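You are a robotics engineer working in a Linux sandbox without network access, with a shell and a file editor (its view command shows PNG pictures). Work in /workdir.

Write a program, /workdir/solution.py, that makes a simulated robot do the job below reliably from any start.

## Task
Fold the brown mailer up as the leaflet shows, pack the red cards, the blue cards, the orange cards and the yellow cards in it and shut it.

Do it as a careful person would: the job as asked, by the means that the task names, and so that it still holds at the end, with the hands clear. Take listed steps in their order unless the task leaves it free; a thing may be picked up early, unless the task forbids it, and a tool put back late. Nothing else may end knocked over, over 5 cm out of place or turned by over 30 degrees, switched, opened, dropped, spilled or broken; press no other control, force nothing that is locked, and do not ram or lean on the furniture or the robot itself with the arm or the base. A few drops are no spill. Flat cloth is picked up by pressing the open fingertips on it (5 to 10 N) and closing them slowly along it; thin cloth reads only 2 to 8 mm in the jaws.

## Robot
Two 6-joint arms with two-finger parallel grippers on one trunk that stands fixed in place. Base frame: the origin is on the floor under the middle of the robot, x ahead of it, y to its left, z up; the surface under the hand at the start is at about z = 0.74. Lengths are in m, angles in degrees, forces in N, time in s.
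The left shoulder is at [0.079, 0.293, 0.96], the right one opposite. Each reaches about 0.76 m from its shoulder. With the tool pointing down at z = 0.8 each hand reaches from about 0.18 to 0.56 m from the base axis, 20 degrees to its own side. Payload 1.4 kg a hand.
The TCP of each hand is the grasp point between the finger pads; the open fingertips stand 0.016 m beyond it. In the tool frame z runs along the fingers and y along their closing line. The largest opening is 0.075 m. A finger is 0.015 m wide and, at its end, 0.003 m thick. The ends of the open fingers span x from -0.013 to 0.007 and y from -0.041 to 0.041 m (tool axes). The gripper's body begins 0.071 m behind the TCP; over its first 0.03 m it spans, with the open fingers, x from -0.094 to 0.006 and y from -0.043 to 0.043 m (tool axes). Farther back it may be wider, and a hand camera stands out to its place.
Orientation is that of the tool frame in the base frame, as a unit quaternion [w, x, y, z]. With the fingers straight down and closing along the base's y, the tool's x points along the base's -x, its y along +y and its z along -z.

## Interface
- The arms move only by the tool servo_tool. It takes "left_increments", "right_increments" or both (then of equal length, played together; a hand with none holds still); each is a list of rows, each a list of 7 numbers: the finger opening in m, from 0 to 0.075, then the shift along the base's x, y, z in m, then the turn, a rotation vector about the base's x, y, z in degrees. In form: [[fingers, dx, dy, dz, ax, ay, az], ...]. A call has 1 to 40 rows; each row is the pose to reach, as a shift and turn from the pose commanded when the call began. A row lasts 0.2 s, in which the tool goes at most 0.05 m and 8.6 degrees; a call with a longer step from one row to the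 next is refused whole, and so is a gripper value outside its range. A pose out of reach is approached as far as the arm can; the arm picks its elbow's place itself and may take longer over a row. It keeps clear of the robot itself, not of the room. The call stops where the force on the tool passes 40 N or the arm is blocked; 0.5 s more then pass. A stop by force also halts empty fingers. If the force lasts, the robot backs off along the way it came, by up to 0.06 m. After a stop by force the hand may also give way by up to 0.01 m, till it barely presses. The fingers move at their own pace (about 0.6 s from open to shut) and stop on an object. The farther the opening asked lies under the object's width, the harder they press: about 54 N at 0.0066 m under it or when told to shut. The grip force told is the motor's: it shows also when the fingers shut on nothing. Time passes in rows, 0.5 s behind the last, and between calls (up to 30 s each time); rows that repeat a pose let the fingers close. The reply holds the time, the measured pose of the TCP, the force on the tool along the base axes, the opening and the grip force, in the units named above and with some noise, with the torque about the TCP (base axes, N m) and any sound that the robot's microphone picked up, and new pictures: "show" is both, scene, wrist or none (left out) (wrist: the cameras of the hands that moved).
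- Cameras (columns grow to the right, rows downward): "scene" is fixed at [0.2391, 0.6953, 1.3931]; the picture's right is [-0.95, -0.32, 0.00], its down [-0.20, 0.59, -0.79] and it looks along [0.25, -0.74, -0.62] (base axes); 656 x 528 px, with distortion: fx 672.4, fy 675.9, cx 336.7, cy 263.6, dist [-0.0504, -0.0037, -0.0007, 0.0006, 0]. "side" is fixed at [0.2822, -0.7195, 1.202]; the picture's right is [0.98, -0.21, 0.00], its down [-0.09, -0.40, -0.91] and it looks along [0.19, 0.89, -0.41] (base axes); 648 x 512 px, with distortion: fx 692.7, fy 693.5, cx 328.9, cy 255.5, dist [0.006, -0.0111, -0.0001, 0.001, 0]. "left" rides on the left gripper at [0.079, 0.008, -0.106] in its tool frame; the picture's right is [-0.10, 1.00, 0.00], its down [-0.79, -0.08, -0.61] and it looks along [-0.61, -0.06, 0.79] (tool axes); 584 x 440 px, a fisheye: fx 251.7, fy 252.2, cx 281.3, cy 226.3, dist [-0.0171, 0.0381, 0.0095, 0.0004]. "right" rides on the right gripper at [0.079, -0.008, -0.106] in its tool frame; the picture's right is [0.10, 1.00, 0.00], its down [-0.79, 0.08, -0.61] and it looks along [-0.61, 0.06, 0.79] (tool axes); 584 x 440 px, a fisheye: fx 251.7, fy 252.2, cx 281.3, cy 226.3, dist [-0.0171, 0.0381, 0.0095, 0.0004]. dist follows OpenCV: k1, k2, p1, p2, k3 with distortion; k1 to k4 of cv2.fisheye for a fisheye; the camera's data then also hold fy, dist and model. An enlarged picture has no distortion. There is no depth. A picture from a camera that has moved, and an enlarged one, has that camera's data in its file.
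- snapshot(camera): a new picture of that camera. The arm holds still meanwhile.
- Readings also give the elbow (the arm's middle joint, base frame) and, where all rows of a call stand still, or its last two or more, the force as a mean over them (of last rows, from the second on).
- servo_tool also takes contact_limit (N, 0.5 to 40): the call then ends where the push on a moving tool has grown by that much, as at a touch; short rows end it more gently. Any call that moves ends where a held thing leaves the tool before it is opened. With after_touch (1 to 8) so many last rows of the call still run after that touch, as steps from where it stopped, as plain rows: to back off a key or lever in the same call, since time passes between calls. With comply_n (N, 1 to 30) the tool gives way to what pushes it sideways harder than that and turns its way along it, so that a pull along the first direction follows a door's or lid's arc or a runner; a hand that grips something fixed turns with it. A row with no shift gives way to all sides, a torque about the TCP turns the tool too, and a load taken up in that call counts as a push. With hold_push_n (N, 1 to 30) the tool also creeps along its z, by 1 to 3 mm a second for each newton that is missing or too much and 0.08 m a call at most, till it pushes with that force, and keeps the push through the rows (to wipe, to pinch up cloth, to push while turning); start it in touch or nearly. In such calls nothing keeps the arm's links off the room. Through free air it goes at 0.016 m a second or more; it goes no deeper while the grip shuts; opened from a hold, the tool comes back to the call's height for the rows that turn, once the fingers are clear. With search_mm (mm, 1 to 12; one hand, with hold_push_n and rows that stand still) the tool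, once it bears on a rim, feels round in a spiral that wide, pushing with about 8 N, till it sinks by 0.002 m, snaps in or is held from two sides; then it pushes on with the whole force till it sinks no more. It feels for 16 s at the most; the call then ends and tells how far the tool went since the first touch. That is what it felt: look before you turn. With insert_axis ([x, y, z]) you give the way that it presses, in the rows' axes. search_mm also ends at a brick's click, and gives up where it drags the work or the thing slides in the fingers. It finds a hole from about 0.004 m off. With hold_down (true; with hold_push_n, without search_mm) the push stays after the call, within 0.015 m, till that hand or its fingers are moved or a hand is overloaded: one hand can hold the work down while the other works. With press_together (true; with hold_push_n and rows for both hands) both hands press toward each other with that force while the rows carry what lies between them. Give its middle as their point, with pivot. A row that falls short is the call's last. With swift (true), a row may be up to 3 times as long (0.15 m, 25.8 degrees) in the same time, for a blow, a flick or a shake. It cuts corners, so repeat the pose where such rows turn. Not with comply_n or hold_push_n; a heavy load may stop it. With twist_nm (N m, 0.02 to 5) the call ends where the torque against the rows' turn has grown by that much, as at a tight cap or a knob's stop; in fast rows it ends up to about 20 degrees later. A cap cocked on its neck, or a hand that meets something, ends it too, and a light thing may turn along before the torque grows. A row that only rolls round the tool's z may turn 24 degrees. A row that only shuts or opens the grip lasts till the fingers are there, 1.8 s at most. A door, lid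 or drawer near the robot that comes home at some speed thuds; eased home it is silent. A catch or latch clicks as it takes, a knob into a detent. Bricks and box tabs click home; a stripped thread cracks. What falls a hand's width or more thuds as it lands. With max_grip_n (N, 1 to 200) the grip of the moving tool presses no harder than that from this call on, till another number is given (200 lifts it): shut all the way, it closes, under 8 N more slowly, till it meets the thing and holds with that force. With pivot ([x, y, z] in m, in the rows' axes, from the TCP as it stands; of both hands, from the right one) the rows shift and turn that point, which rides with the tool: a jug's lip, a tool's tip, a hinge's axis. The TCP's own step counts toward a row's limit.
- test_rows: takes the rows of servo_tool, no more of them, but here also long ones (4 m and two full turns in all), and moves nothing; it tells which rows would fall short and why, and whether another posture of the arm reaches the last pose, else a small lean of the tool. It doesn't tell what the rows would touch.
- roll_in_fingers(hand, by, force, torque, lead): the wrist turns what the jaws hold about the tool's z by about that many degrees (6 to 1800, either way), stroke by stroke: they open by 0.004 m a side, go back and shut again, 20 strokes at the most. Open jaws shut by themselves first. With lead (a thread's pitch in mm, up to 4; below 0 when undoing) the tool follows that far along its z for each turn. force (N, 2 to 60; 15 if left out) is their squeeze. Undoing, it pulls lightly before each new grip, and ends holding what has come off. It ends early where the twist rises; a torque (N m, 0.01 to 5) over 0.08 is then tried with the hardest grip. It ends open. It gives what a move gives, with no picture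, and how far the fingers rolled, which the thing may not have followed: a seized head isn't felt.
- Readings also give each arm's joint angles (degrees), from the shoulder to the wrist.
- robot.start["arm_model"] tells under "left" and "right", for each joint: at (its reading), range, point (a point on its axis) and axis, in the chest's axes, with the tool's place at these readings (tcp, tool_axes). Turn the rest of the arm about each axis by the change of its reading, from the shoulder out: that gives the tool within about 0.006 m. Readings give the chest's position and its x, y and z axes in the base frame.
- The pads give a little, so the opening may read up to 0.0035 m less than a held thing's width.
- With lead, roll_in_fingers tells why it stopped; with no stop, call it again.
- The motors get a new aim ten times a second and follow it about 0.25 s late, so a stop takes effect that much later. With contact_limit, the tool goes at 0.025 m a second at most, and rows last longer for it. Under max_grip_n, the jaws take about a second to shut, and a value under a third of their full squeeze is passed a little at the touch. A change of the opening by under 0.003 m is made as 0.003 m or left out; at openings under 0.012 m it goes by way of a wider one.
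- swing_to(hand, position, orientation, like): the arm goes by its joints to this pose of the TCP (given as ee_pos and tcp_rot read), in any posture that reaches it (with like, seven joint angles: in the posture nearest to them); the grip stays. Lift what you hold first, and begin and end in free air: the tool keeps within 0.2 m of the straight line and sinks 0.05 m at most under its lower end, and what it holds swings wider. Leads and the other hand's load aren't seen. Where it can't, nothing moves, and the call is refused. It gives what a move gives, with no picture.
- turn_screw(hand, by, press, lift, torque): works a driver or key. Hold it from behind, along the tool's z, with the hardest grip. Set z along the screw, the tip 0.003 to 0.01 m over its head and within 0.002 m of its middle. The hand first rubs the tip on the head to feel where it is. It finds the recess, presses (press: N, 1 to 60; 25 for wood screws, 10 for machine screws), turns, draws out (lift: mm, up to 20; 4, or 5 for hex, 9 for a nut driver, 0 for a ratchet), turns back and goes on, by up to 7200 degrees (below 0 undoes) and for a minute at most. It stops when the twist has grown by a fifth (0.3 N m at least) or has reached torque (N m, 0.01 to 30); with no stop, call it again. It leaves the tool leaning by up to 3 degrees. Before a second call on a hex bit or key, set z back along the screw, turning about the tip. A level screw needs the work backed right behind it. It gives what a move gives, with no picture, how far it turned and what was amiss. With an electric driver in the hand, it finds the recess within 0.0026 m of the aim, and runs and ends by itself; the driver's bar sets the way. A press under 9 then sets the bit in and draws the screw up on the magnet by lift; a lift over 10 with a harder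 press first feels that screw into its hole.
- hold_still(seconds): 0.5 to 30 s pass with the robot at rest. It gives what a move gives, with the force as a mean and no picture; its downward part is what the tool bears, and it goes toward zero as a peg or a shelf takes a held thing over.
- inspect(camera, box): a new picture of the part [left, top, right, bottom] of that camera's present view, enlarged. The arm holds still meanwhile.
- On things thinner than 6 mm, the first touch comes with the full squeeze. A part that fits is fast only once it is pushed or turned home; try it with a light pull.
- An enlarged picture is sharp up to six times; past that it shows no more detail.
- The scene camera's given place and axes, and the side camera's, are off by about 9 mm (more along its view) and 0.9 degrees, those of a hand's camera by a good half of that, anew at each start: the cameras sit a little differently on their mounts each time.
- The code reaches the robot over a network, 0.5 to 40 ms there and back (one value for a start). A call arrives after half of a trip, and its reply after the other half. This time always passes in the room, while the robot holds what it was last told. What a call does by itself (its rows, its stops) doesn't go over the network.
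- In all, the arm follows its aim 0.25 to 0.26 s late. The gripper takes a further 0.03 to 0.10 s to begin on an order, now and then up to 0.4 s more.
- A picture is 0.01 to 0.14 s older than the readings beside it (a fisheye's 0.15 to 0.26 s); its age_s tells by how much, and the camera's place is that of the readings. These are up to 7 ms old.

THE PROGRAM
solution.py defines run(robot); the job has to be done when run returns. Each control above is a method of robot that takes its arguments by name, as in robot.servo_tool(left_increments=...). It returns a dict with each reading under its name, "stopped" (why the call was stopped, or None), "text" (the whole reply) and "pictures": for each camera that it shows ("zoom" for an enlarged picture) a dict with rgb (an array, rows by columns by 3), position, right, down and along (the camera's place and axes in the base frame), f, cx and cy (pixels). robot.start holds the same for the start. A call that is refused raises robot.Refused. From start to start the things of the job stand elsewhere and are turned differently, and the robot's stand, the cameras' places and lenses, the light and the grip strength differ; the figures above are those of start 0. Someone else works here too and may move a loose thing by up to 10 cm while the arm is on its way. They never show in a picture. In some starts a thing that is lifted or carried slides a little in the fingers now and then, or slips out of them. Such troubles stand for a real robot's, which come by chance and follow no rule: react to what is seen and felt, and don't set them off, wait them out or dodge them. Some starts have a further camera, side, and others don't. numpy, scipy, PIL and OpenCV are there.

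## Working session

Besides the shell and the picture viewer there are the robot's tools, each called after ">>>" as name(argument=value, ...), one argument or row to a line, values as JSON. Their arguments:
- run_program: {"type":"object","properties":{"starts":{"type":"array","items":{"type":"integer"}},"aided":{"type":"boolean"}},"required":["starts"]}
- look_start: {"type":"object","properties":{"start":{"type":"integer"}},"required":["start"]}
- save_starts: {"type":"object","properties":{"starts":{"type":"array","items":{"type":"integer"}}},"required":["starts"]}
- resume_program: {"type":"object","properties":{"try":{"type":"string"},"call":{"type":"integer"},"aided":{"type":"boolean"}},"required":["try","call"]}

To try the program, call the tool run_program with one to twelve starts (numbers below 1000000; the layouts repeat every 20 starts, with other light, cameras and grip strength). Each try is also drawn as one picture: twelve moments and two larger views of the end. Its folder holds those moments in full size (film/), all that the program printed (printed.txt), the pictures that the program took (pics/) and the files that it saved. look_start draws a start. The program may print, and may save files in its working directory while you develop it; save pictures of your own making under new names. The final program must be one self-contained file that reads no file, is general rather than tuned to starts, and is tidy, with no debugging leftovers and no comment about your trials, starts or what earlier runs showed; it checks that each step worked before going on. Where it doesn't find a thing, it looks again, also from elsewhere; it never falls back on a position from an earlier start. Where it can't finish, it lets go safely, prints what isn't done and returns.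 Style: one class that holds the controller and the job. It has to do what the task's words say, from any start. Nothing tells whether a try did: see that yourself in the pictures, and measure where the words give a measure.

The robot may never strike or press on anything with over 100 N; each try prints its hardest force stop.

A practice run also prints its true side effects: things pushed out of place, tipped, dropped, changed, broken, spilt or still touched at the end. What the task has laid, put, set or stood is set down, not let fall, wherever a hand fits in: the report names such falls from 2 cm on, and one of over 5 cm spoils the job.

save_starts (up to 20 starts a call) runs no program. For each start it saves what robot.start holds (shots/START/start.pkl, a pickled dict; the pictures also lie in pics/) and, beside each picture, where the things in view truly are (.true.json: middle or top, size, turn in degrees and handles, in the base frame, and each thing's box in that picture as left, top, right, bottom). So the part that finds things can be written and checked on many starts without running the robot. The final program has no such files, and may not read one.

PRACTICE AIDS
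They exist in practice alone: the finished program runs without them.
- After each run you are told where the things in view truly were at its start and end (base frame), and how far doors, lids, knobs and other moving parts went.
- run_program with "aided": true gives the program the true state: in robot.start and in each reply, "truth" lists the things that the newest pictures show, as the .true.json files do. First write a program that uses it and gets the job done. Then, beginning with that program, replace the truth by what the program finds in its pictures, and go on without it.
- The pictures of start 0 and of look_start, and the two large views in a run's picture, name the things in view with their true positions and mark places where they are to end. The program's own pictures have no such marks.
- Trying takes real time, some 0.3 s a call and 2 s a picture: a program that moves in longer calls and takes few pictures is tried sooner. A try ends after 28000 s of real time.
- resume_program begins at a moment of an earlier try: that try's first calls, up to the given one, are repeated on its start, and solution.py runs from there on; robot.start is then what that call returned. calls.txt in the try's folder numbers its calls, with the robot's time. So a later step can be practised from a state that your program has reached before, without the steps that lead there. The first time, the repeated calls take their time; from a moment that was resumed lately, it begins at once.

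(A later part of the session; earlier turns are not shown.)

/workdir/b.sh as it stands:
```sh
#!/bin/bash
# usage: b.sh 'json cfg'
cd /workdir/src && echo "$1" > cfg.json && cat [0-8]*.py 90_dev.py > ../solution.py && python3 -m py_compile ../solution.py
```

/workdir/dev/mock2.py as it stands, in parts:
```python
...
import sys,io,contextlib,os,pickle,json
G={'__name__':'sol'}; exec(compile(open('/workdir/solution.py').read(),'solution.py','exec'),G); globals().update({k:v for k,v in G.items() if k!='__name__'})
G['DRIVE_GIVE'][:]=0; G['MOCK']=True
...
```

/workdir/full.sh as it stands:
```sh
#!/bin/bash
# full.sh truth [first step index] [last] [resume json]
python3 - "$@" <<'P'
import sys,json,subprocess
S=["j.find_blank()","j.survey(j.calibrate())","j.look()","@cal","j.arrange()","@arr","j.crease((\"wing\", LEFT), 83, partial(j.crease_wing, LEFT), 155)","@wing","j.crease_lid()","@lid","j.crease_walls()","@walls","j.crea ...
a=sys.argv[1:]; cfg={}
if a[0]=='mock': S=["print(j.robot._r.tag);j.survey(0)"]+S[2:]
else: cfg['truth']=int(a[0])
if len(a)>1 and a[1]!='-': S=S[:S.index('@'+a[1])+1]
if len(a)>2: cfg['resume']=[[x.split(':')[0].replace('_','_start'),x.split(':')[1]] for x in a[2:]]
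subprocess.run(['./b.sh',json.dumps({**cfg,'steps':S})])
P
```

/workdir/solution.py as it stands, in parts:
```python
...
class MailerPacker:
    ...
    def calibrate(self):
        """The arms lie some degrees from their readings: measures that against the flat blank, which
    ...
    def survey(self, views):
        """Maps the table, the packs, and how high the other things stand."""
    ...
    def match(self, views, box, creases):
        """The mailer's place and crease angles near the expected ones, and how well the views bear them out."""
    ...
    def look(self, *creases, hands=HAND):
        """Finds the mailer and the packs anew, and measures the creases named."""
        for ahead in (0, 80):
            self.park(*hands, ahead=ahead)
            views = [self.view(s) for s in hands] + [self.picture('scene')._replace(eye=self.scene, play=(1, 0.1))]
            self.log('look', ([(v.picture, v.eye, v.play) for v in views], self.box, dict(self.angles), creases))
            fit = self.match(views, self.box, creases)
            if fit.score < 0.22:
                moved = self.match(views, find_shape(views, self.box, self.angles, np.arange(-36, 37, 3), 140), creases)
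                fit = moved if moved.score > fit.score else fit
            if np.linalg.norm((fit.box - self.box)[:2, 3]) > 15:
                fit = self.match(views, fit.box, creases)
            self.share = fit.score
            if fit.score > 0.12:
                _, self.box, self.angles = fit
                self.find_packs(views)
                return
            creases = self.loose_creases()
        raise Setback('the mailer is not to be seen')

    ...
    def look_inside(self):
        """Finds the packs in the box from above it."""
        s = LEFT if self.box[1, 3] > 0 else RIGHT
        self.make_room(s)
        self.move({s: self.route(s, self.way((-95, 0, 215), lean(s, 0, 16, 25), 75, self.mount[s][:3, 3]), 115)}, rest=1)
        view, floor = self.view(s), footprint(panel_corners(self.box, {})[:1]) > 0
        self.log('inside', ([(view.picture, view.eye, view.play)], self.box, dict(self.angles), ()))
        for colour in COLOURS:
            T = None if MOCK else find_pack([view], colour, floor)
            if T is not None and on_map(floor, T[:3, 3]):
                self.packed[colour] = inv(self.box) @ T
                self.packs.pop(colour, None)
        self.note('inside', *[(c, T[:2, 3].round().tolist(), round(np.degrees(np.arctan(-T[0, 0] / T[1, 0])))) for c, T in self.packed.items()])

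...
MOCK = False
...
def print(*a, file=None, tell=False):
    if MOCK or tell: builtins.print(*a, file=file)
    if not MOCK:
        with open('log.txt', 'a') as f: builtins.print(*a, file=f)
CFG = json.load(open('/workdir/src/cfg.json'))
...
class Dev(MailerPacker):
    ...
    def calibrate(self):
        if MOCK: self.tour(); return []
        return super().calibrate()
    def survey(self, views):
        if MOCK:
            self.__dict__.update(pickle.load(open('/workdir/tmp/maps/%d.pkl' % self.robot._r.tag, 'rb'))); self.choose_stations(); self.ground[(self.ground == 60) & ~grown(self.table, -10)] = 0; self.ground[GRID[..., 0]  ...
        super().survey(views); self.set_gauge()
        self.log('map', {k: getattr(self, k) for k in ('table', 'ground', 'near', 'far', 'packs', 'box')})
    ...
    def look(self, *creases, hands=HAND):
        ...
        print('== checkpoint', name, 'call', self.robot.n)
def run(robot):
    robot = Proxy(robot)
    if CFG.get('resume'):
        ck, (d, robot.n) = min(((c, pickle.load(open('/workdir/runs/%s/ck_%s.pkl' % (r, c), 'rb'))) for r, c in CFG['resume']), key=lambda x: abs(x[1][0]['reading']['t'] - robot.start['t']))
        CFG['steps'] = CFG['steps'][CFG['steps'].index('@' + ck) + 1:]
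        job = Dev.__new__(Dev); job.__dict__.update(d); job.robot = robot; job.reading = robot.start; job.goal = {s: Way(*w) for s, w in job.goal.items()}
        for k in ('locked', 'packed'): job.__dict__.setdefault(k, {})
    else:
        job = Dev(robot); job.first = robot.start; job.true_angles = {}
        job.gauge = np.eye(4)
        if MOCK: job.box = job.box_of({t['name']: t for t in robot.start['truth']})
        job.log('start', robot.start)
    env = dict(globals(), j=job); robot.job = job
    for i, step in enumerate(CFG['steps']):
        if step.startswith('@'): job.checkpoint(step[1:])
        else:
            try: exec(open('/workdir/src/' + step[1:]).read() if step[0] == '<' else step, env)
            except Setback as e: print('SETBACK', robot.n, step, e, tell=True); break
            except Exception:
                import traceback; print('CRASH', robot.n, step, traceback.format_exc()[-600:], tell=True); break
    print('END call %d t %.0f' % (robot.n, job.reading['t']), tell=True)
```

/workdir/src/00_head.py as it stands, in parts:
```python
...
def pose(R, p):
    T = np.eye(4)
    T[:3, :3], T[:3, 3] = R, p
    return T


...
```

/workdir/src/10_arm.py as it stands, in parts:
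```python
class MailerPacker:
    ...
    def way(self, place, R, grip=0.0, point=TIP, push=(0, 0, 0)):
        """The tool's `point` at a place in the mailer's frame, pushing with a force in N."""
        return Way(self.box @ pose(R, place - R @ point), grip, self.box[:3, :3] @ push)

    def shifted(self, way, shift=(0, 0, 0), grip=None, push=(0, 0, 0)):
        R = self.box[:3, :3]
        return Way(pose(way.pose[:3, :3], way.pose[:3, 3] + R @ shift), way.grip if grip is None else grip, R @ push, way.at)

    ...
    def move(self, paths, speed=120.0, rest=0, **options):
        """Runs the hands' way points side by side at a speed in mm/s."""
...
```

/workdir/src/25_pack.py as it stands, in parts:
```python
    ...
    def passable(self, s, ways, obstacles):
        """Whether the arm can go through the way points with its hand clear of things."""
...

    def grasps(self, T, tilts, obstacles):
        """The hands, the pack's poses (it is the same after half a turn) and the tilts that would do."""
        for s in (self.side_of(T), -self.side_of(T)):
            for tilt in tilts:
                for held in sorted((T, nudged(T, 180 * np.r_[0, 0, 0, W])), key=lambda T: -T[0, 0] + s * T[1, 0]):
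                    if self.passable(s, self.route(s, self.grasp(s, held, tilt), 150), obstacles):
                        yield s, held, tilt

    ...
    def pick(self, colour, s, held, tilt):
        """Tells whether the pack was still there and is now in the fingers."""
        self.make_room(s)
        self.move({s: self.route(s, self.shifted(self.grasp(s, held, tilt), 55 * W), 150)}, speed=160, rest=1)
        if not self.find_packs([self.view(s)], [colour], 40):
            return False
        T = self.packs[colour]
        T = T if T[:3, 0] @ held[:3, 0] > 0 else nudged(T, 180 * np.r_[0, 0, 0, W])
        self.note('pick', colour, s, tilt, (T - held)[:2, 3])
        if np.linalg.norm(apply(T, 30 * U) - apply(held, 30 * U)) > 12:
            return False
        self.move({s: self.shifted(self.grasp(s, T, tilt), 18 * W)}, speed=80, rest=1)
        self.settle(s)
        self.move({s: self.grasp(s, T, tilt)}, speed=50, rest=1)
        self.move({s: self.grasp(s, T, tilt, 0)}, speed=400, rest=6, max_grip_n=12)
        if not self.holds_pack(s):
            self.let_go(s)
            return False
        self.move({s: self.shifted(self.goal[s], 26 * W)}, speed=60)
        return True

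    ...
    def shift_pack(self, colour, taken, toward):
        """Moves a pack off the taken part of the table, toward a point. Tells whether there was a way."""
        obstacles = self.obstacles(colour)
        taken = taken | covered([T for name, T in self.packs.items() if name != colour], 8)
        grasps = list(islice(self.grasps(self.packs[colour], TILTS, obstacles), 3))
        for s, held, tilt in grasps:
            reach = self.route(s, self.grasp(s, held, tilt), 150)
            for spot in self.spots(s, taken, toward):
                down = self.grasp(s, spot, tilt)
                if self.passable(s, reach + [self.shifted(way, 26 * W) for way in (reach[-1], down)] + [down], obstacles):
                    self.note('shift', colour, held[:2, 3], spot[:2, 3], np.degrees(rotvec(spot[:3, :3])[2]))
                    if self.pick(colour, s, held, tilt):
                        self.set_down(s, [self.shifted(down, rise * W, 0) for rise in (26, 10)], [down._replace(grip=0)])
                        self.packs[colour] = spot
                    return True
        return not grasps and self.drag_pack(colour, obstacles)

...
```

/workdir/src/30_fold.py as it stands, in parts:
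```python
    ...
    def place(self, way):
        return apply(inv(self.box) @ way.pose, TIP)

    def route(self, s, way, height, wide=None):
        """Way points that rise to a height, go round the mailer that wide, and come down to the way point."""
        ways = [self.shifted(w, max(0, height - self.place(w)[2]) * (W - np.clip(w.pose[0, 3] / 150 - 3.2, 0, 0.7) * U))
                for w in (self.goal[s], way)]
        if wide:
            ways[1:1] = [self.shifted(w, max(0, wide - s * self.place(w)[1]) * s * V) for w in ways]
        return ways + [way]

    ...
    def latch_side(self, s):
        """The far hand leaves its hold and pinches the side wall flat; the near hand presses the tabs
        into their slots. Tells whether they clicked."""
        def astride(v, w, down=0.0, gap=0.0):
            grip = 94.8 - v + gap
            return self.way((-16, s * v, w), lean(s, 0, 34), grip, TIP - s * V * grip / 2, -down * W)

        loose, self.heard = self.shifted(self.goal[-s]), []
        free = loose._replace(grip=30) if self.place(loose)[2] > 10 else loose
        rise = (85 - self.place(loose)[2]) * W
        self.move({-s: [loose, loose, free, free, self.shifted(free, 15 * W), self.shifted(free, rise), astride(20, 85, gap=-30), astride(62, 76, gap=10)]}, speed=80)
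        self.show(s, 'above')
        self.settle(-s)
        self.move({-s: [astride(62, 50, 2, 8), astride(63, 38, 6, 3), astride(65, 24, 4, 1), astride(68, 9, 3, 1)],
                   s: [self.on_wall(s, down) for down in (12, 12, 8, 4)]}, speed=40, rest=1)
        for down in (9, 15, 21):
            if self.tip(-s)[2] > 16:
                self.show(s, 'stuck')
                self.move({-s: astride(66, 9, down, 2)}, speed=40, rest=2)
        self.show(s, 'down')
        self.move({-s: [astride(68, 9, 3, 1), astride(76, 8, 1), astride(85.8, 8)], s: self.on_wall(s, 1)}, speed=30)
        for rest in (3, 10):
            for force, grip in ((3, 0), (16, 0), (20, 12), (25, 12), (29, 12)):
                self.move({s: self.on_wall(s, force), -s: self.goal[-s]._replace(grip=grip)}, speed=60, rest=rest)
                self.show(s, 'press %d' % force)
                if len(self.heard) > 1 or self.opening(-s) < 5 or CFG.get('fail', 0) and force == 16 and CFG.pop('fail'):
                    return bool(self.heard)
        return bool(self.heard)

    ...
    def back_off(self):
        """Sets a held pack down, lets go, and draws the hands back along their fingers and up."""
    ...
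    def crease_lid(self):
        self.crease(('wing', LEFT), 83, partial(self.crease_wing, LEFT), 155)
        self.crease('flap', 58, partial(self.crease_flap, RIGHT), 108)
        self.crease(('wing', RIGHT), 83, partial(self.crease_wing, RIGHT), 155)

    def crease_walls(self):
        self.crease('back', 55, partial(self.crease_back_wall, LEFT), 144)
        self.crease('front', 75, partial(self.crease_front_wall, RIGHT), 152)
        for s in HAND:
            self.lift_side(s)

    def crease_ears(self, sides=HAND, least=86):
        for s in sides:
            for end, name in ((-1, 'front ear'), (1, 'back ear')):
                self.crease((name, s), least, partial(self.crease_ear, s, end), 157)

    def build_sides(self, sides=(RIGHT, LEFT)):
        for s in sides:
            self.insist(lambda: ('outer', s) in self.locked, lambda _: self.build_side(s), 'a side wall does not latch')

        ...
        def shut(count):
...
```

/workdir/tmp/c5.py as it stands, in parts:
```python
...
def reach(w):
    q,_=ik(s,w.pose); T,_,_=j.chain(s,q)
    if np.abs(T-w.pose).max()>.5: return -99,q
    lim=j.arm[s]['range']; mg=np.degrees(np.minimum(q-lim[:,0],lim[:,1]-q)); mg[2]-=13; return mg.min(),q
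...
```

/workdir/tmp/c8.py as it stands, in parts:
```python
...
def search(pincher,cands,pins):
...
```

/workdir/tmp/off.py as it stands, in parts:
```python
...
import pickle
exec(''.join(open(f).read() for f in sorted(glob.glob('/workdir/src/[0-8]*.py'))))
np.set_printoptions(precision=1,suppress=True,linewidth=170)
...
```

```bash
cd /workdir && python3 - <<'P'
import sys; sys.path.insert(0,'tmp'); from ed import *
sub('F',"""    def route(self, s, way, height, wide=None):
        \"\"\"Way points that rise to a height, go round the mailer that wide, and come down to the way point.\"\"\"
        ways = [self.shifted(w, max(0, height - self.place(w)[2]) * (W - np.clip(w.pose[0, 3] / 150 - 3.2, 0, 0.7) * U))
                for w in (self.goal[s], way)]
""","""    def raised(self, way, height):
        \"\"\"The way point lifted to a height, and drawn in where the arm is stretched.\"\"\"
        return self.shifted(way, max(0, height - self.place(way)[2]) * (W - np.clip(way.pose[0, 3] / 150 - 3.2, 0, 0.7) * U))

    def route(self, s, way, height, wide=None):
        \"\"\"Way points that rise to a height, go round the mailer that wide, and come down to the way point.\"\"\"
        ways = [self.raised(self.goal[s], height), self.raised(way, height)]
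""")
sub('P',"""    def grasps(self, T, tilts""","""    def reach(self, s, T, tilt):
        grasp = self.grasp(s, T, tilt)
        return self.route(s, self.shifted(grasp, 26 * W), 150) + [grasp]

    def grasps(self, T, tilts""")
sub('P',"if self.passable(s, self.route(s, self.grasp(s, held, tilt), 150), obstacles):","if self.passable(s, self.reach(s, held, tilt), obstacles):")
sub('P',"""        self.move({s: self.route(s, self.shifted(self.grasp(s, held, tilt), 55 * W), 150)}, speed=160, rest=1)
""","""        *ways, above, _ = self.reach(s, held, tilt)
        self.move({s: ways + [self.raised(above, 62)]}, speed=160, rest=1)
""")
sub('P',"reach = self.route(s, self.grasp(s, held, tilt), 150)\n            for spot","reach = self.reach(s, held, tilt)\n            for spot")
sub('P',"reach + [self.shifted(way, 26 * W) for way in (reach[-1], down)] + [down]","reach + [reach[-2], self.shifted(down, 26 * W), down]")
P
./full.sh mock; export OMP_NUM_THREADS=1; time ( (python3 tmp/plan.py 0,1,2,3,4,5,6,7,8,9 0 5 > tmp/a.txt 2>/dev/null & python3 tmp/plan.py 10,11,12,13,14,15,16,17,18,19 0 5 > tmp/b.txt 2>/dev/null; wait) ); cat tmp/a.txt tmp/b.txt | awk '$2==0{printf "%s | ", $0} '; echo; cat tmp/a.txt tmp/b.txt | awk '/SETB|CRASH|lC|IK/ || NF>12'
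```

```text
0 0 dy so sy sb sr / / | 1 0 sb sr / / | 2 0 sb / / dr | 3 0 sr sb / / | 4 0 sy sr / / do | 5 0 sb sr / / | 6 0 sr sb / / | 7 0 so dy sy sr / / sb | 8 0 sb sr / / | 9 0 sy so sb / / dr so dr | 10 0 sy so sr sb / / | 11 0 sr / / dy | 12 0 / / dr sr dy | 13 0 sb sr sy / / | 14 0 / / db dy | 15 0 sb sr / / so dy | 16 0 sy sb sr / / do | 17 0 / / db so dy | 18 0 do so sr / / so dy | 19 0 sr sb / / do | 
real	2m34.096s
user	3m56.281s
sys	0m0.395s
```

```bash
cd /workdir && cat >> src/30_fold.py <<'P'

    def fold_up(self):
        self.survey(self.calibrate())
        self.look()
        self.crease_lid()
        self.crease_walls()
        self.crease_ears()
        self.build_sides()

    def run(self):
        steps = {'folding the mailer up': self.fold_up, 'packing the cards': self.pack_all, 'shutting the mailer': self.close_box}
        for done, step in enumerate(steps.values()):
            try:
                step()
            except (Setback, self.robot.Refused) as reason:
                with suppress(self.robot.Refused):
                    self.back_off()
                print(f'Stopped: {reason}. Not done: {", ".join(list(steps)[done:])}.')
                return
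        print('The mailer is folded up, packed and shut.')
P
cat > strip.py <<'P'
"""builds the self-contained solution.py from src/"""
import ast,glob,re,sys
s=''.join(open(f).read()+('\n' if f[-12:-10]>='00' else '') for f in sorted(glob.glob('/workdir/src/[0-8]*.py')))
for a in (' or MOCK','None if MOCK else '," or CFG.get('fail', 0) and force == 16 and CFG.pop('fail')"): s=s.replace(a,'')
drop=set(); DEV=('note','peek','log','trace','show','tell')
for n in ast.walk(ast.parse(s)):
    v=n.value if isinstance(n,ast.Expr) else None
    if isinstance(v,ast.IfExp): v=v.body
    if (isinstance(v,ast.Call) and ast.unparse(v.func) in ['self.'+d for d in DEV]+['show'] or isinstance(n,ast.FunctionDef) and n.name=='show'
        or isinstance(n,ast.If) and re.match('MOCK|CFG',ast.unparse(n.test)) or isinstance(n,ast.Assign) and ast.unparse(n.targets[0])=='self.share'):
        drop|=set(range(n.lineno,n.end_lineno+1+isinstance(n,ast.FunctionDef)))
s='\n'.join(l for i,l in enumerate(s.split('\n'),1) if i not in drop)
s=re.sub(r'\n{3,}(?=    )','\n\n',s); s=re.sub(r'\n{4,}','\n\n\n',s).rstrip()+'\n\n\ndef run(robot):\n    MailerPacker(robot).run()\n'
assert not re.search(r'MOCK|CFG|self\.(%s)\('%'|'.join(DEV),s); compile(s,'x','exec')
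open(sys.argv[1] if len(sys.argv)>1 else '/workdir/solution.py','w').write(s); print(s.count('\n'),'lines')
P
python3 strip.py tmp/final.py; cat tmp/sm.py; ./full.sh 1; cat src/cfg.json
```

```text
1537 lines
"""sm.py runprefix [starts] : compact story of each run"""
import sys,glob,re
for d in sorted(glob.glob('/workdir/runs/%s_start*'%sys.argv[1]),key=lambda d:int(d.split('start')[-1])):
    if len(sys.argv)>2 and d.split('start')[-1] not in sys.argv[2:]: continue
    out=[]; last=None
    for l in open(d+'/log.txt'):
        w=l.split()
        if not w: continue
        if len(w)>2 and w[1]=='look':
            pos=[float(x) for x in re.search(r'\[([^\]]*)\]',l)[1].split()]
            e=re.search(r'err \[([^\]]*)\] \S+(.*)',l); rest=e[2] if e else l.split(']')[-1].split(None,1)[-1] if len(l.split(']')[-1].split())>1 else ''
            A=re.findall(r'(\w+) (-?\d+)(\([^)]*\))?',rest); want=re.search(r'\{(.*)\}',l)
            if want: A=[a for a in A if a[0] in want[1].split()][:1] if len(want[1].split())>4 else [a for a in A if a[0]==(want[1].split() or [''])[0]]
            t=' '.join(a+b for a,b,c in A[-1:])
            if float(w[2])<.22: t+='(score%s)'%w[2]
            if e and max(abs(float(x)) for x in e[1].split())>3: t+='(err%s)'%','.join(e[1].split())
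            out.append(t or '.')
        elif w[0]=='==': out.append('|%s=%s|'%(w[2],w[4]))
        elif w[0] in('shift','drag'): out.append(w[0]+':'+w[1][0])
        elif w[0]=='pick':
            v=[float(x) for x in re.search(r'\[([^\]]*)\]',l)[1].split()]; out.append('P'+w[1][0]+('(MOVED %d %d)'%tuple(v) if max(map(abs,v))>6 else ''))
        elif w[0]=='opening' and not 38<float(w[1])<52: out.append('op%s'%w[1])
        elif w[0]=='NOTE' and 'stopped in' in l and 'left the tool' not in l: out.append('STOP#%s(%s)'%(w[1],re.sub(r'.*\((\w+) hand\): (the force on the tool passed its limit at )?([^(;]*).*',r'\1 \3',l.strip())[:30]))
        elif w[0]=='NOTE' and re.search('thud|crack',l): out.append('THUD#'+w[1])
        elif w[0]=='settle' and float(w[2])>2: out.append('settle(%s,%s)'%(w[1],w[2]))
        elif w[0] in('SETBACK','CRASH','left','calibration','still','WARN','Not','Done'): out.append('<'+l.strip()[:90]+'>')
    print(d.split('start')[-1]+':',' '.join(out).replace('. .','..').replace('. .','..'))
{"truth": 1, "steps": ["j.find_blank()", "j.survey(j.calibrate())", "j.look()", "@cal", "j.arrange()", "@arr", "j.crease((\"wing\", LEFT), 83, partial(j.crease_wing, LEFT), 155)", "@wing", "j.crease_lid()", "@lid", "j.crease_walls()", "@walls", "j.crease_ears()", "@ears", "j.build_sides([RIGHT])", "@side1", "j.build_sides([LEFT])", "@side2", "j.pack_all()", "@packed", "j.close_box()", "@end"]}
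```

>>> run_program(
  starts=[22,29,30,31,32,33,34,35,36,37],
  aided=true,
)

```text
start 22: the program ran to its end; ended at 1323 s after 769 calls; force stops 0; side effects: none; picture: runs/096_start22/film.png
truly, at the start (base frame, m): brown mailer middle [0.369, -0.036, 0.741], turned -103.0 degrees; red cards middle [0.499, 0.14, 0.749], turned 0.0 degrees; brown mailer inside top [0.373, -0.036, 0.743], turned -103.0 degrees; blue cards middle [0.459, -0.262, 0.749], turned 19.0 degrees; orange cards middle [0.571, 0.119, 0.749], turned -159.0 degrees; yellow cards middle [0.593, -0.269, 0.749], turned 106.0 degrees; brown mailer right outer wall middle [0.343, -0.155, 0.741], turned to 0.0 degrees (shut 90.0, open 0.0); brown mailer right wall top middle [0.335, -0.187, 0.741], turned to 0.0 degrees (shut 90.0, open 0.0); brown mailer right inner wall middle [0.329, -0.218, 0.741], turned to 0.0 degrees (shut 90.0, open 0.0); brown mailer right back ear middle [0.433, -0.171, 0.741], turned to 0.0 degrees (shut 90.0, open 0.0); brown mailer right front ear middle [0.254, -0.131, 0.741], turned to -0.0 degrees (shut 90.0, open 0.0); brown mailer back wall middle [0.46, -0.056, 0.741], turned to -0.0 degrees (shut 90.0, open 0.0); brown mailer left front ear middle [0.306, 0.1, 0.741], turned to -0.0 degrees (shut 90.0, open 0.0); brown mailer right lid wing middle [0.528, -0.177, 0.741], turned to 0.0 degrees (shut 90.0, open 0.0); brown mailer front wall middle [0.279, -0.015, 0.741], turned to 0.0 degrees (shut 90.0, open 0.0); brown mailer left wall top middle [0.403, 0.116, 0.741], turned to 0.0 degrees (shut 90.0, open 0.0)
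truly, at the end (base frame, m): brown mailer middle [0.401, -0.052, 0.741], turned -111.0 degrees; red cards middle [0.444, -0.026, 0.752], turned -20.0 degrees; brown mailer inside top [0.404, -0.053, 0.743], turned -111.0 degrees; blue cards middle [0.419, -0.097, 0.752], turned -21.0 degrees; orange cards middle [0.391, -0.005, 0.752], turned 160.0 degrees; yellow cards middle [0.363, -0.08, 0.752], turned 159.0 degrees; brown mailer right wall top middle [0.368, -0.136, 0.799], turned to 92.9 degrees (shut 90.0, open 0.0); brown mailer left wall top middle [0.433, 0.033, 0.799], turned to 91.0 degrees (shut 90.0, open 0.0); brown mailer right back ear middle [0.401, -0.148, 0.769], turned to 89.6 degrees (shut 90.0, open 0.0); brown mailer right outer wall middle [0.367, -0.139, 0.771], turned to 89.5 degrees (shut 90.0, open 0.0); brown mailer left front ear middle [0.399, 0.045, 0.77], turned to 89.6 degrees (shut 90.0, open 0.0); brown mailer right lid wing middle [0.372, -0.126, 0.776], turned to 95.6 degrees (shut 90.0, open 0.0); brown mailer right inner wall middle [0.37, -0.132, 0.771], turned to 86.3 degrees (shut 90.0, open 0.0); brown mailer left outer wall middle [0.434, 0.036, 0.771], turned to 89.5 degrees (shut 90.0, open 0.0); brown mailer left lid wing middle [0.43, 0.025, 0.776], turned to 90.3 degrees (shut 90.0, open 0.0); brown mailer right front ear middle [0.335, -0.123, 0.77], turned to 89.6 degrees (shut 90.0, open 0.0)
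truly, parts that move: brown mailer right outer wall turns from 90 (shut) to 0 (open) degrees: 0 at the start, -0.1 to 90 on the way, 89.5 at the end; brown mailer right wall top turns from 90 (shut) to 0 (open) degrees: 0 at the start, 0 to 97.8 on the way, 92.9 at the end; brown mailer right inner wall turns from 90 (shut) to 0 (open) degrees: 0 at the start, -0.1 to 110 on the way, 86.3 at the end; brown mailer right back ear turns from 90 (shut) to 0 (open) degrees: 0 at the start, -5.1 to 154.1 on the way, 89.6 at the end; brown mailer right front ear turns from 90 (shut) to 0 (open) degrees: -0 at the start, -16.8 to 152.4 on the way, 89.6 at the end; brown mailer back wall turns from 90 (shut) to 0 (open) degrees: -0 at the start, -0.1 to 137.1 on the way, 90.9 at the end; brown mailer left front ear turns from 90 (shut) to 0 (open) degrees: -0 at the start, -16.8 to 147.2 on the way, 89.6 at the end; brown mailer right lid wing turns from 90 (shut) to 0 (open) degrees: 0 at the start, 0 to 160.1 on the way, 95.6 at the end
END call 769 t 1322

start 29: the program ran to its end; ended at 1366 s after 795 calls; force stops 0; side effects: none; picture: runs/096_start29/film.png
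truly, at the start (base frame, m): brown mailer middle [0.263, -0.031, 0.741], turned -76.0 degrees; red cards middle [0.623, 0.177, 0.749], turned -34.0 degrees; brown mailer inside top [0.267, -0.03, 0.743], turned -76.0 degrees; blue cards middle [0.399, -0.23, 0.749], turned 0.0 degrees; orange cards middle [0.44, 0.196, 0.749], turned -88.0 degrees; yellow cards middle [0.471, -0.219, 0.749], turned -176.0 degrees; brown mailer right outer wall middle [0.293, -0.15, 0.741], turned to 0.0 degrees (shut 90.0, open 0.0); brown mailer right wall top middle [0.301, -0.181, 0.741], turned to 0.0 degrees (shut 90.0, open 0.0); brown mailer right inner wall middle [0.309, -0.212, 0.741], turned to 0.0 degrees (shut 90.0, open 0.0); brown mailer right front ear middle [0.203, -0.168, 0.741], turned to -0.0 degrees (shut 90.0, open 0.0); brown mailer right back ear middle [0.381, -0.124, 0.741], turned to 0.0 degrees (shut 90.0, open 0.0); brown mailer front wall middle [0.174, -0.054, 0.741], turned to 0.0 degrees (shut 90.0, open 0.0); brown mailer back wall middle [0.354, -0.008, 0.741], turned to -0.0 degrees (shut 90.0, open 0.0); pink ticket roll middle [0.256, -0.358, 0.755], turned -40.0 degrees; brown mailer right lid wing middle [0.469, -0.086, 0.741], turned to 0.0 degrees (shut 90.0, open 0.0); pink ticket roll middle [0.184, -0.36, 0.755], turned -90.0 degrees
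truly, at the end (base frame, m): brown mailer middle [0.39, 0.071, 0.741], turned -113.0 degrees; red cards middle [0.435, 0.092, 0.752], turned 157.0 degrees; brown mailer inside top [0.394, 0.069, 0.743], turned -113.0 degrees; blue cards middle [0.409, 0.02, 0.752], turned -21.0 degrees; orange cards middle [0.381, 0.115, 0.752], turned 156.0 degrees; yellow cards middle [0.355, 0.044, 0.752], turned 158.0 degrees; brown mailer left wall top middle [0.426, 0.154, 0.8], turned to 83.5 degrees (shut 90.0, open 0.0); brown mailer right wall top middle [0.355, -0.012, 0.799], turned to 93.4 degrees (shut 90.0, open 0.0); brown mailer right back ear middle [0.387, -0.026, 0.769], turned to 89.6 degrees (shut 90.0, open 0.0); brown mailer right outer wall middle [0.354, -0.015, 0.771], turned to 89.5 degrees (shut 90.0, open 0.0); brown mailer left lid wing middle [0.422, 0.146, 0.776], turned to 90.2 degrees (shut 90.0, open 0.0); brown mailer left outer wall middle [0.427, 0.157, 0.771], turned to 89.6 degrees (shut 90.0, open 0.0); brown mailer left inner wall middle [0.424, 0.15, 0.772], turned to 95.7 degrees (shut 90.0, open 0.0); brown mailer right lid wing middle [0.359, -0.003, 0.776], turned to 94.3 degrees (shut 90.0, open 0.0); brown mailer right inner wall middle [0.356, -0.009, 0.771], turned to 85.9 degrees (shut 90.0, open 0.0); brown mailer right front ear middle [0.322, 0.002, 0.77], turned to 89.6 degrees (shut 90.0, open 0.0)
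truly, parts that move: brown mailer right outer wall turns from 90 (shut) to 0 (open) degrees: 0 at the start, -0.1 to 90 on the way, 89.5 at the end; brown mailer right wall top turns from 90 (shut) to 0 (open) degrees: 0 at the start, 0 to 95 on the way, 93.4 at the end; brown mailer right inner wall turns from 90 (shut) to 0 (open) degrees: 0 at the start, 0 to 110.1 on the way, 85.9 at the end; brown mailer right front ear turns from 90 (shut) to 0 (open) degrees: -0 at the start, -19.8 to 156.7 on the way, 89.6 at the end; brown mailer right back ear turns from 90 (shut) to 0 (open) degrees: 0 at the start, -7.8 to 150.2 on the way, 89.6 at the end; brown mailer front wall turns from 90 (shut) to 0 (open) degrees: 0 at the start, 0 to 143.3 on the way, 89.4 at the end; brown mailer back wall turns from 90 (shut) to 0 (open) degrees: -0 at the start, -0 to 138.5 on the way, 90.8 at the end; brown mailer right lid wing turns from 90 (shut) to 0 (open) degrees: 0 at the start, 0 to 158.2 on the way, 94.3 at the end
END call 795 t 1365

start 30: the program ran to its end; ended at 1413 s after 823 calls; force stops 0; side effects: none; picture: runs/096_start30/film.png
truly, at the start (base frame, m): brown mailer middle [0.265, 0.075, 0.741], turned -88.0 degrees; red cards middle [0.388, 0.308, 0.749], turned -22.0 degrees; brown mailer inside top [0.269, 0.075, 0.743], turned -88.0 degrees; blue cards middle [0.381, -0.148, 0.749], turned -12.0 degrees; orange cards middle [0.5, 0.298, 0.749], turned 40.0 degrees; yellow cards middle [0.553, -0.079, 0.749], turned -168.0 degrees; brown mailer right outer wall middle [0.27, -0.048, 0.741], turned to 0.0 degrees (shut 90.0, open 0.0); brown mailer right wall top middle [0.271, -0.08, 0.741], turned to 0.0 degrees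 (shut 90.0, open 0.0); brown mailer right front ear middle [0.178, -0.047, 0.741], turned to -0.0 degrees (shut 90.0, open 0.0); brown mailer right inner wall middle [0.272, -0.112, 0.741], turned to 0.0 degrees (shut 90.0, open 0.0); brown mailer right back ear middle [0.361, -0.041, 0.741], turned to 0.0 degrees (shut 90.0, open 0.0); brown mailer front wall middle [0.173, 0.071, 0.741], turned to 0.0 degrees (shut 90.0, open 0.0); brown mailer back wall middle [0.358, 0.078, 0.741], turned to -0.0 degrees (shut 90.0, open 0.0); brown mailer left wall top middle [0.26, 0.229, 0.741], turned to 0.0 degrees (shut 90.0, open 0.0); brown mailer left inner wall middle [0.259, 0.261, 0.741], turned to 0.0 degrees (shut 90.0, open 0.0); brown mailer left outer wall middle [0.261, 0.197, 0.741], turned to 0.0 degrees (shut 90.0, open 0.0)
truly, at the end (base frame, m): brown mailer middle [0.393, 0.075, 0.741], turned -112.0 degrees; red cards middle [0.436, 0.096, 0.752], turned 157.0 degrees; brown mailer inside top [0.397, 0.073, 0.743], turned -112.0 degrees; blue cards middle [0.409, 0.025, 0.752], turned -22.0 degrees; orange cards middle [0.384, 0.12, 0.752], turned -23.0 degrees; yellow cards middle [0.352, 0.049, 0.752], turned -23.0 degrees; brown mailer left wall top middle [0.427, 0.158, 0.799], turned to 91.1 degrees (shut 90.0, open 0.0); brown mailer right wall top middle [0.358, -0.009, 0.799], turned to 93.6 degrees (shut 90.0, open 0.0); brown mailer left front ear middle [0.394, 0.172, 0.77], turned to 89.6 degrees (shut 90.0, open 0.0); brown mailer right back ear middle [0.391, -0.022, 0.769], turned to 89.6 degrees (shut 90.0, open 0.0); brown mailer left lid wing middle [0.424, 0.151, 0.776], turned to 89.2 degrees (shut 90.0, open 0.0); brown mailer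 left outer wall middle [0.429, 0.161, 0.771], turned to 89.5 degrees (shut 90.0, open 0.0); brown mailer right outer wall middle [0.357, -0.012, 0.771], turned to 89.5 degrees (shut 90.0, open 0.0); brown mailer left inner wall middle [0.426, 0.155, 0.771], turned to 88.2 degrees (shut 90.0, open 0.0); brown mailer right inner wall middle [0.36, -0.005, 0.771], turned to 85.7 degrees (shut 90.0, open 0.0); brown mailer right lid wing middle [0.363, 0.001, 0.776], turned to 97.3 degrees (shut 90.0, open 0.0)
truly, parts that move: brown mailer right outer wall turns from 90 (shut) to 0 (open) degrees: 0 at the start, -0.1 to 90 on the way, 89.5 at the end; brown mailer right wall top turns from 90 (shut) to 0 (open) degrees: 0 at the start, 0 to 96.2 on the way, 93.6 at the end; brown mailer right front ear turns from 90 (shut) to 0 (open) degrees: -0 at the start, -22.8 to 153.4 on the way, 89.6 at the end; brown mailer right inner wall turns from 90 (shut) to 0 (open) degrees: 0 at the start, 0 to 110.6 on the way, 85.7 at the end; brown mailer right back ear turns from 90 (shut) to 0 (open) degrees: 0 at the start, -8.6 to 150.2 on the way, 89.6 at the end; brown mailer front wall turns from 90 (shut) to 0 (open) degrees: 0 at the start, 0 to 144.4 on the way, 89.4 at the end; brown mailer back wall turns from 90 (shut) to 0 (open) degrees: -0 at the start, -0 to 138.9 on the way, 90.6 at the end; brown mailer left wall top turns from 90 (shut) to 0 (open) degrees: 0 at the start, 0 to 98.3 on the way, 91.1 at the end
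END call 823 t 1410

start 31: the program ran to its end; ended at 759 s after 382 calls; force stops 0; side effects: none; picture: runs/096_start31/film.png
truly, at the start (base frame, m): brown mailer middle [0.397, 0.07, 0.741], turned -78.0 degrees; red cards middle [0.483, 0.323, 0.749], turned 120.0 degrees; brown mailer inside top [0.401, 0.071, 0.743], turned -78.0 degrees; blue cards middle [0.544, -0.142, 0.749], turned -18.0 degrees; orange cards middle [0.629, 0.314, 0.749], turned -76.0 degrees; yellow cards middle [0.688, -0.087, 0.749], turned 73.0 degrees; pink ticket roll middle [0.338, -0.333, 0.755], turned -65.0 degrees; pink ticket roll middle [0.41, -0.332, 0.755], turned -15.0 degrees; pink ticket roll middle [0.334, -0.26, 0.755], turned -90.0 degrees; pink ticket roll middle [0.472, -0.288, 0.755], turned 10.0 degrees; pink ticket roll middle [0.406, -0.258, 0.755], turned -40.0 degrees; peg stand middle [0.597, -0.29, 0.767], turned -90.0 degrees; brown mailer left inner wall middle [0.357, 0.253, 0.741], turned to 0.0 degrees (shut 90.0, open 0.0); brown mailer left wall top middle [0.364, 0.221, 0.741], turned to 0.0 degrees (shut 90.0, open 0.0); brown mailer left front ear middle [0.282, 0.166, 0.741], turned to -0.0 degrees (shut 90.0, open 0.0); brown mailer right inner wall middle [0.437, -0.112, 0.741], turned to 0.0 degrees (shut 90.0, open 0.0)
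truly, at the end (base frame, m): brown mailer middle [0.41, 0.074, 0.742], turned -93.0 degrees; red cards middle [0.486, 0.33, 0.749], turned 74.0 degrees; brown mailer inside top [0.414, 0.074, 0.743], turned -93.0 degrees; blue cards middle [0.544, -0.142, 0.749], turned -18.0 degrees; orange cards middle [0.629, 0.314, 0.749], turned -76.0 degrees; yellow cards middle [0.688, -0.087, 0.749], turned 73.0 degrees; brown mailer right inner wall middle [0.4, -0.112, 0.742], turned to 0.8 degrees (shut 90.0, open 0.0); brown mailer right wall top middle [0.402, -0.08, 0.742], turned to 0.9 degrees (shut 90.0, open 0.0); brown mailer right outer wall middle [0.404, -0.048, 0.742], turned to 0.0 degrees (shut 90.0, open 0.0); brown mailer right back ear middle [0.496, -0.049, 0.742], turned to 0.0 degrees (shut 90.0, open 0.0); brown mailer right front ear middle [0.312, -0.039, 0.742], turned to 0.1 degrees (shut 90.0, open 0.0); pink ticket roll middle [0.406, -0.258, 0.755], turned -40.0 degrees; brown mailer left lid wing middle [0.601, 0.148, 0.763], turned to 86.3 degrees (shut 90.0, open 0.0); pink ticket roll middle [0.334, -0.26, 0.755], turned -90.0 degrees; brown mailer left back ear middle [0.508, 0.188, 0.742], turned to 0.0 degrees (shut 90.0, open 0.0); pink ticket roll middle [0.472, -0.288, 0.755], turned 10.0 degrees
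truly, parts that move: brown mailer left inner wall turns from 90 (shut) to 0 (open) degrees: 0 at the start, -0.1 to 0 on the way, 0 at the end; brown mailer left wall top turns from 90 (shut) to 0 (open) degrees: 0 at the start, 0 to 0.3 on the way, 0.2 at the end; brown mailer left front ear turns from 90 (shut) to 0 (open) degrees: -0 at the start, -0.1 to 0.6 on the way, 0.6 at the end; brown mailer right inner wall turns from 90 (shut) to 0 (open) degrees: 0 at the start, 0 to 0.9 on the way, 0.8 at the end; brown mailer left outer wall turns from 90 (shut) to 0 (open) degrees: 0 at the start, 0 to 0.2 on the way, 0 at the end; brown mailer right front ear turns from 90 (shut) to 0 (open) degrees: -0 at the start, -0.1 to 0.1 on the way, 0.1 at the end; brown mailer left back ear turns from 90 (shut) to 0 (open) degrees: 0 at the start, 0 to 0.1 on the way, 0 at the end; brown mailer back wall turns from 90 (shut) to 0 (open) degrees: -0 at the start, -13.1 to 6.5 on the way, 0 at the end
SETBACK 382 j.crease_walls() a crease does not stay folded
END call 382 t 754

start 32: the program ran to its end; ended at 348 s after 217 calls; force stops 4, the hardest at 44 N; side effects: none; picture: runs/096_start32/film.png
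truly, at the start (base frame, m): brown mailer middle [0.414, 0.023, 0.741], turned -80.0 degrees; red cards middle [0.702, 0.286, 0.749], turned -153.0 degrees; brown mailer inside top [0.418, 0.024, 0.743], turned -80.0 degrees; blue cards middle [0.578, -0.15, 0.749], turned -139.0 degrees; orange cards middle [0.571, 0.296, 0.749], turned 47.0 degrees; yellow cards middle [0.674, -0.137, 0.749], turned 44.0 degrees; brown mailer right front ear middle [0.343, -0.109, 0.741], turned to -0.0 degrees (shut 90.0, open 0.0); pink ticket roll middle [0.334, -0.26, 0.755], turned -90.0 degrees; brown mailer right outer wall middle [0.434, -0.098, 0.741], turned to 0.0 degrees (shut 90.0, open 0.0); brown mailer right wall top middle [0.44, -0.129, 0.741], turned to 0.0 degrees (shut 90.0, open 0.0); brown mailer right inner wall middle [0.445, -0.161, 0.741], turned to 0.0 degrees (shut 90.0, open 0.0); brown mailer front wall middle [0.323, 0.008, 0.741], turned to 0.0 degrees (shut 90.0, open 0.0); pink ticket roll middle [0.406, -0.258, 0.755], turned -40.0 degrees; pink ticket roll middle [0.338, -0.333, 0.755], turned -65.0 degrees; pink ticket roll middle [0.472, -0.288, 0.755], turned 10.0 degrees; pink ticket roll middle [0.41, -0.332, 0.755], turned -15.0 degrees
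truly, at the end (base frame, m): brown mailer middle [0.276, 0.1, 0.742], turned -86.0 degrees; red cards middle [0.702, 0.286, 0.749], turned -153.0 degrees; brown mailer inside top [0.28, 0.101, 0.743], turned -86.0 degrees; blue cards middle [0.578, -0.15, 0.749], turned -139.0 degrees; orange cards middle [0.571, 0.296, 0.749], turned 47.0 degrees; yellow cards middle [0.674, -0.137, 0.749], turned 44.0 degrees; brown mailer left wall top middle [0.266, 0.255, 0.742], turned to 0.9 degrees (shut 90.0, open 0.0); brown mailer left inner wall middle [0.264, 0.287, 0.742], turned to 0.0 degrees (shut 90.0, open 0.0); brown mailer left outer wall middle [0.268, 0.223, 0.742], turned to -0.0 degrees (shut 90.0, open 0.0); brown mailer right inner wall middle [0.289, -0.086, 0.742], turned to -0.0 degrees (shut 90.0, open 0.0); brown mailer right wall top middle [0.287, -0.054, 0.742], turned to 0.3 degrees (shut 90.0, open 0.0); brown mailer right outer wall middle [0.285, -0.022, 0.742], turned to 0.0 degrees (shut 90.0, open 0.0); brown mailer left front ear middle [0.177, 0.212, 0.741], turned to -0.1 degrees (shut 90.0, open 0.0); brown mailer left back ear middle [0.36, 0.225, 0.742], turned to 0.1 degrees (shut 90.0, open 0.0); brown mailer right front ear middle [0.193, -0.024, 0.741], turned to 0.0 degrees (shut 90.0, open 0.0); brown mailer right back ear middle [0.376, -0.012, 0.742], turned to 0.0 degrees (shut 90.0, open 0.0)
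truly, parts that move: brown mailer right front ear turns from 90 (shut) to 0 (open) degrees: -0 at the start, -0 to -0 on the way, 0 at the end; brown mailer right outer wall turns from 90 (shut) to 0 (open) degrees: 0 at the start, 0 to 0.4 on the way, 0 at the end; brown mailer right wall top turns from 90 (shut) to 0 (open) degrees: 0 at the start, 0 to 0.3 on the way, 0.3 at the end; brown mailer right inner wall turns from 90 (shut) to 0 (open) degrees: 0 at the start, 0 to 0 on the way, -0 at the end; brown mailer front wall turns from 90 (shut) to 0 (open) degrees: 0 at the start, 0 to 0 on the way, 0 at the end; brown mailer left inner wall turns from 90 (shut) to 0 (open) degrees: 0 at the start, -0.1 to 0.1 on the way, 0 at the end; brown mailer left wall top turns from 90 (shut) to 0 (open) degrees: 0 at the start, 0 to 0.9 on the way, 0.9 at the end; brown mailer left front ear turns from 90 (shut) to 0 (open) degrees: -0 at the start, -0.1 to -0 on the way, -0.1 at the end
SETBACK 217 j.crease_lid() a crease does not stay folded
END call 217 t 346

start 33: the program ran to its end; ended at 1701 s after 1005 calls; force stops 0; side effects: none; picture: runs/096_start33/film.png
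truly, at the start (base frame, m): brown mailer middle [0.257, 0.038, 0.741], turned -88.0 degrees; red cards middle [0.448, 0.262, 0.749], turned 26.0 degrees; brown mailer inside top [0.261, 0.039, 0.743], turned -88.0 degrees; blue cards middle [0.54, -0.14, 0.749], turned -15.0 degrees; orange cards middle [0.552, 0.206, 0.749], turned 173.0 degrees; yellow cards middle [0.422, -0.175, 0.749], turned 21.0 degrees; brown mailer right back ear middle [0.354, -0.076, 0.741], turned to 0.0 degrees (shut 90.0, open 0.0); brown mailer right wall top middle [0.263, -0.116, 0.741], turned to 0.0 degrees (shut 90.0, open 0.0); brown mailer right outer wall middle [0.262, -0.084, 0.741], turned to 0.0 degrees (shut 90.0, open 0.0); brown mailer right inner wall middle [0.265, -0.148, 0.741], turned to 0.0 degrees (shut 90.0, open 0.0); brown mailer right lid wing middle [0.447, -0.058, 0.741], turned to 0.0 degrees (shut 90.0, open 0.0); brown mailer right front ear middle [0.17, -0.084, 0.741], turned to -0.0 degrees (shut 90.0, open 0.0); brown mailer back wall middle [0.35, 0.042, 0.741], turned to -0.0 degrees (shut 90.0, open 0.0); pink ticket roll middle [0.256, -0.308, 0.755], turned -40.0 degrees; brown mailer lid middle [0.442, 0.046, 0.741], turned to -0.0 degrees (shut 90.0, open 0.0); brown mailer front wall middle [0.165, 0.035, 0.741], turned to 0.0 degrees (shut 90.0, open 0.0)
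truly, at the end (base frame, m): brown mailer middle [0.399, 0.051, 0.741], turned -112.0 degrees; red cards middle [0.443, 0.071, 0.752], turned -22.0 degrees; brown mailer inside top [0.403, 0.049, 0.743], turned -112.0 degrees; blue cards middle [0.414, 0.004, 0.752], turned -22.0 degrees; orange cards middle [0.387, 0.093, 0.752], turned 158.0 degrees; yellow cards middle [0.358, 0.024, 0.752], turned -22.0 degrees; brown mailer left wall top middle [0.433, 0.134, 0.799], turned to 92.8 degrees (shut 90.0, open 0.0); brown mailer left outer wall middle [0.434, 0.138, 0.771], turned to 89.5 degrees (shut 90.0, open 0.0); brown mailer left lid wing middle [0.429, 0.127, 0.776], turned to 89.6 degrees (shut 90.0, open 0.0); brown mailer left inner wall middle [0.431, 0.131, 0.771], turned to 86.5 degrees (shut 90.0, open 0.0); brown mailer left front ear middle [0.399, 0.148, 0.77], turned to 89.8 degrees (shut 90.0, open 0.0); brown mailer right wall top middle [0.365, -0.033, 0.799], turned to 93.5 degrees (shut 90.0, open 0.0); brown mailer right back ear middle [0.398, -0.046, 0.769], turned to 89.6 degrees (shut 90.0, open 0.0); brown mailer left back ear middle [0.465, 0.121, 0.769], turned to 89.6 degrees (shut 90.0, open 0.0); brown mailer right outer wall middle [0.364, -0.036, 0.771], turned to 89.5 degrees (shut 90.0, open 0.0); brown mailer right lid wing middle [0.369, -0.024, 0.776], turned to 94.0 degrees (shut 90.0, open 0.0)
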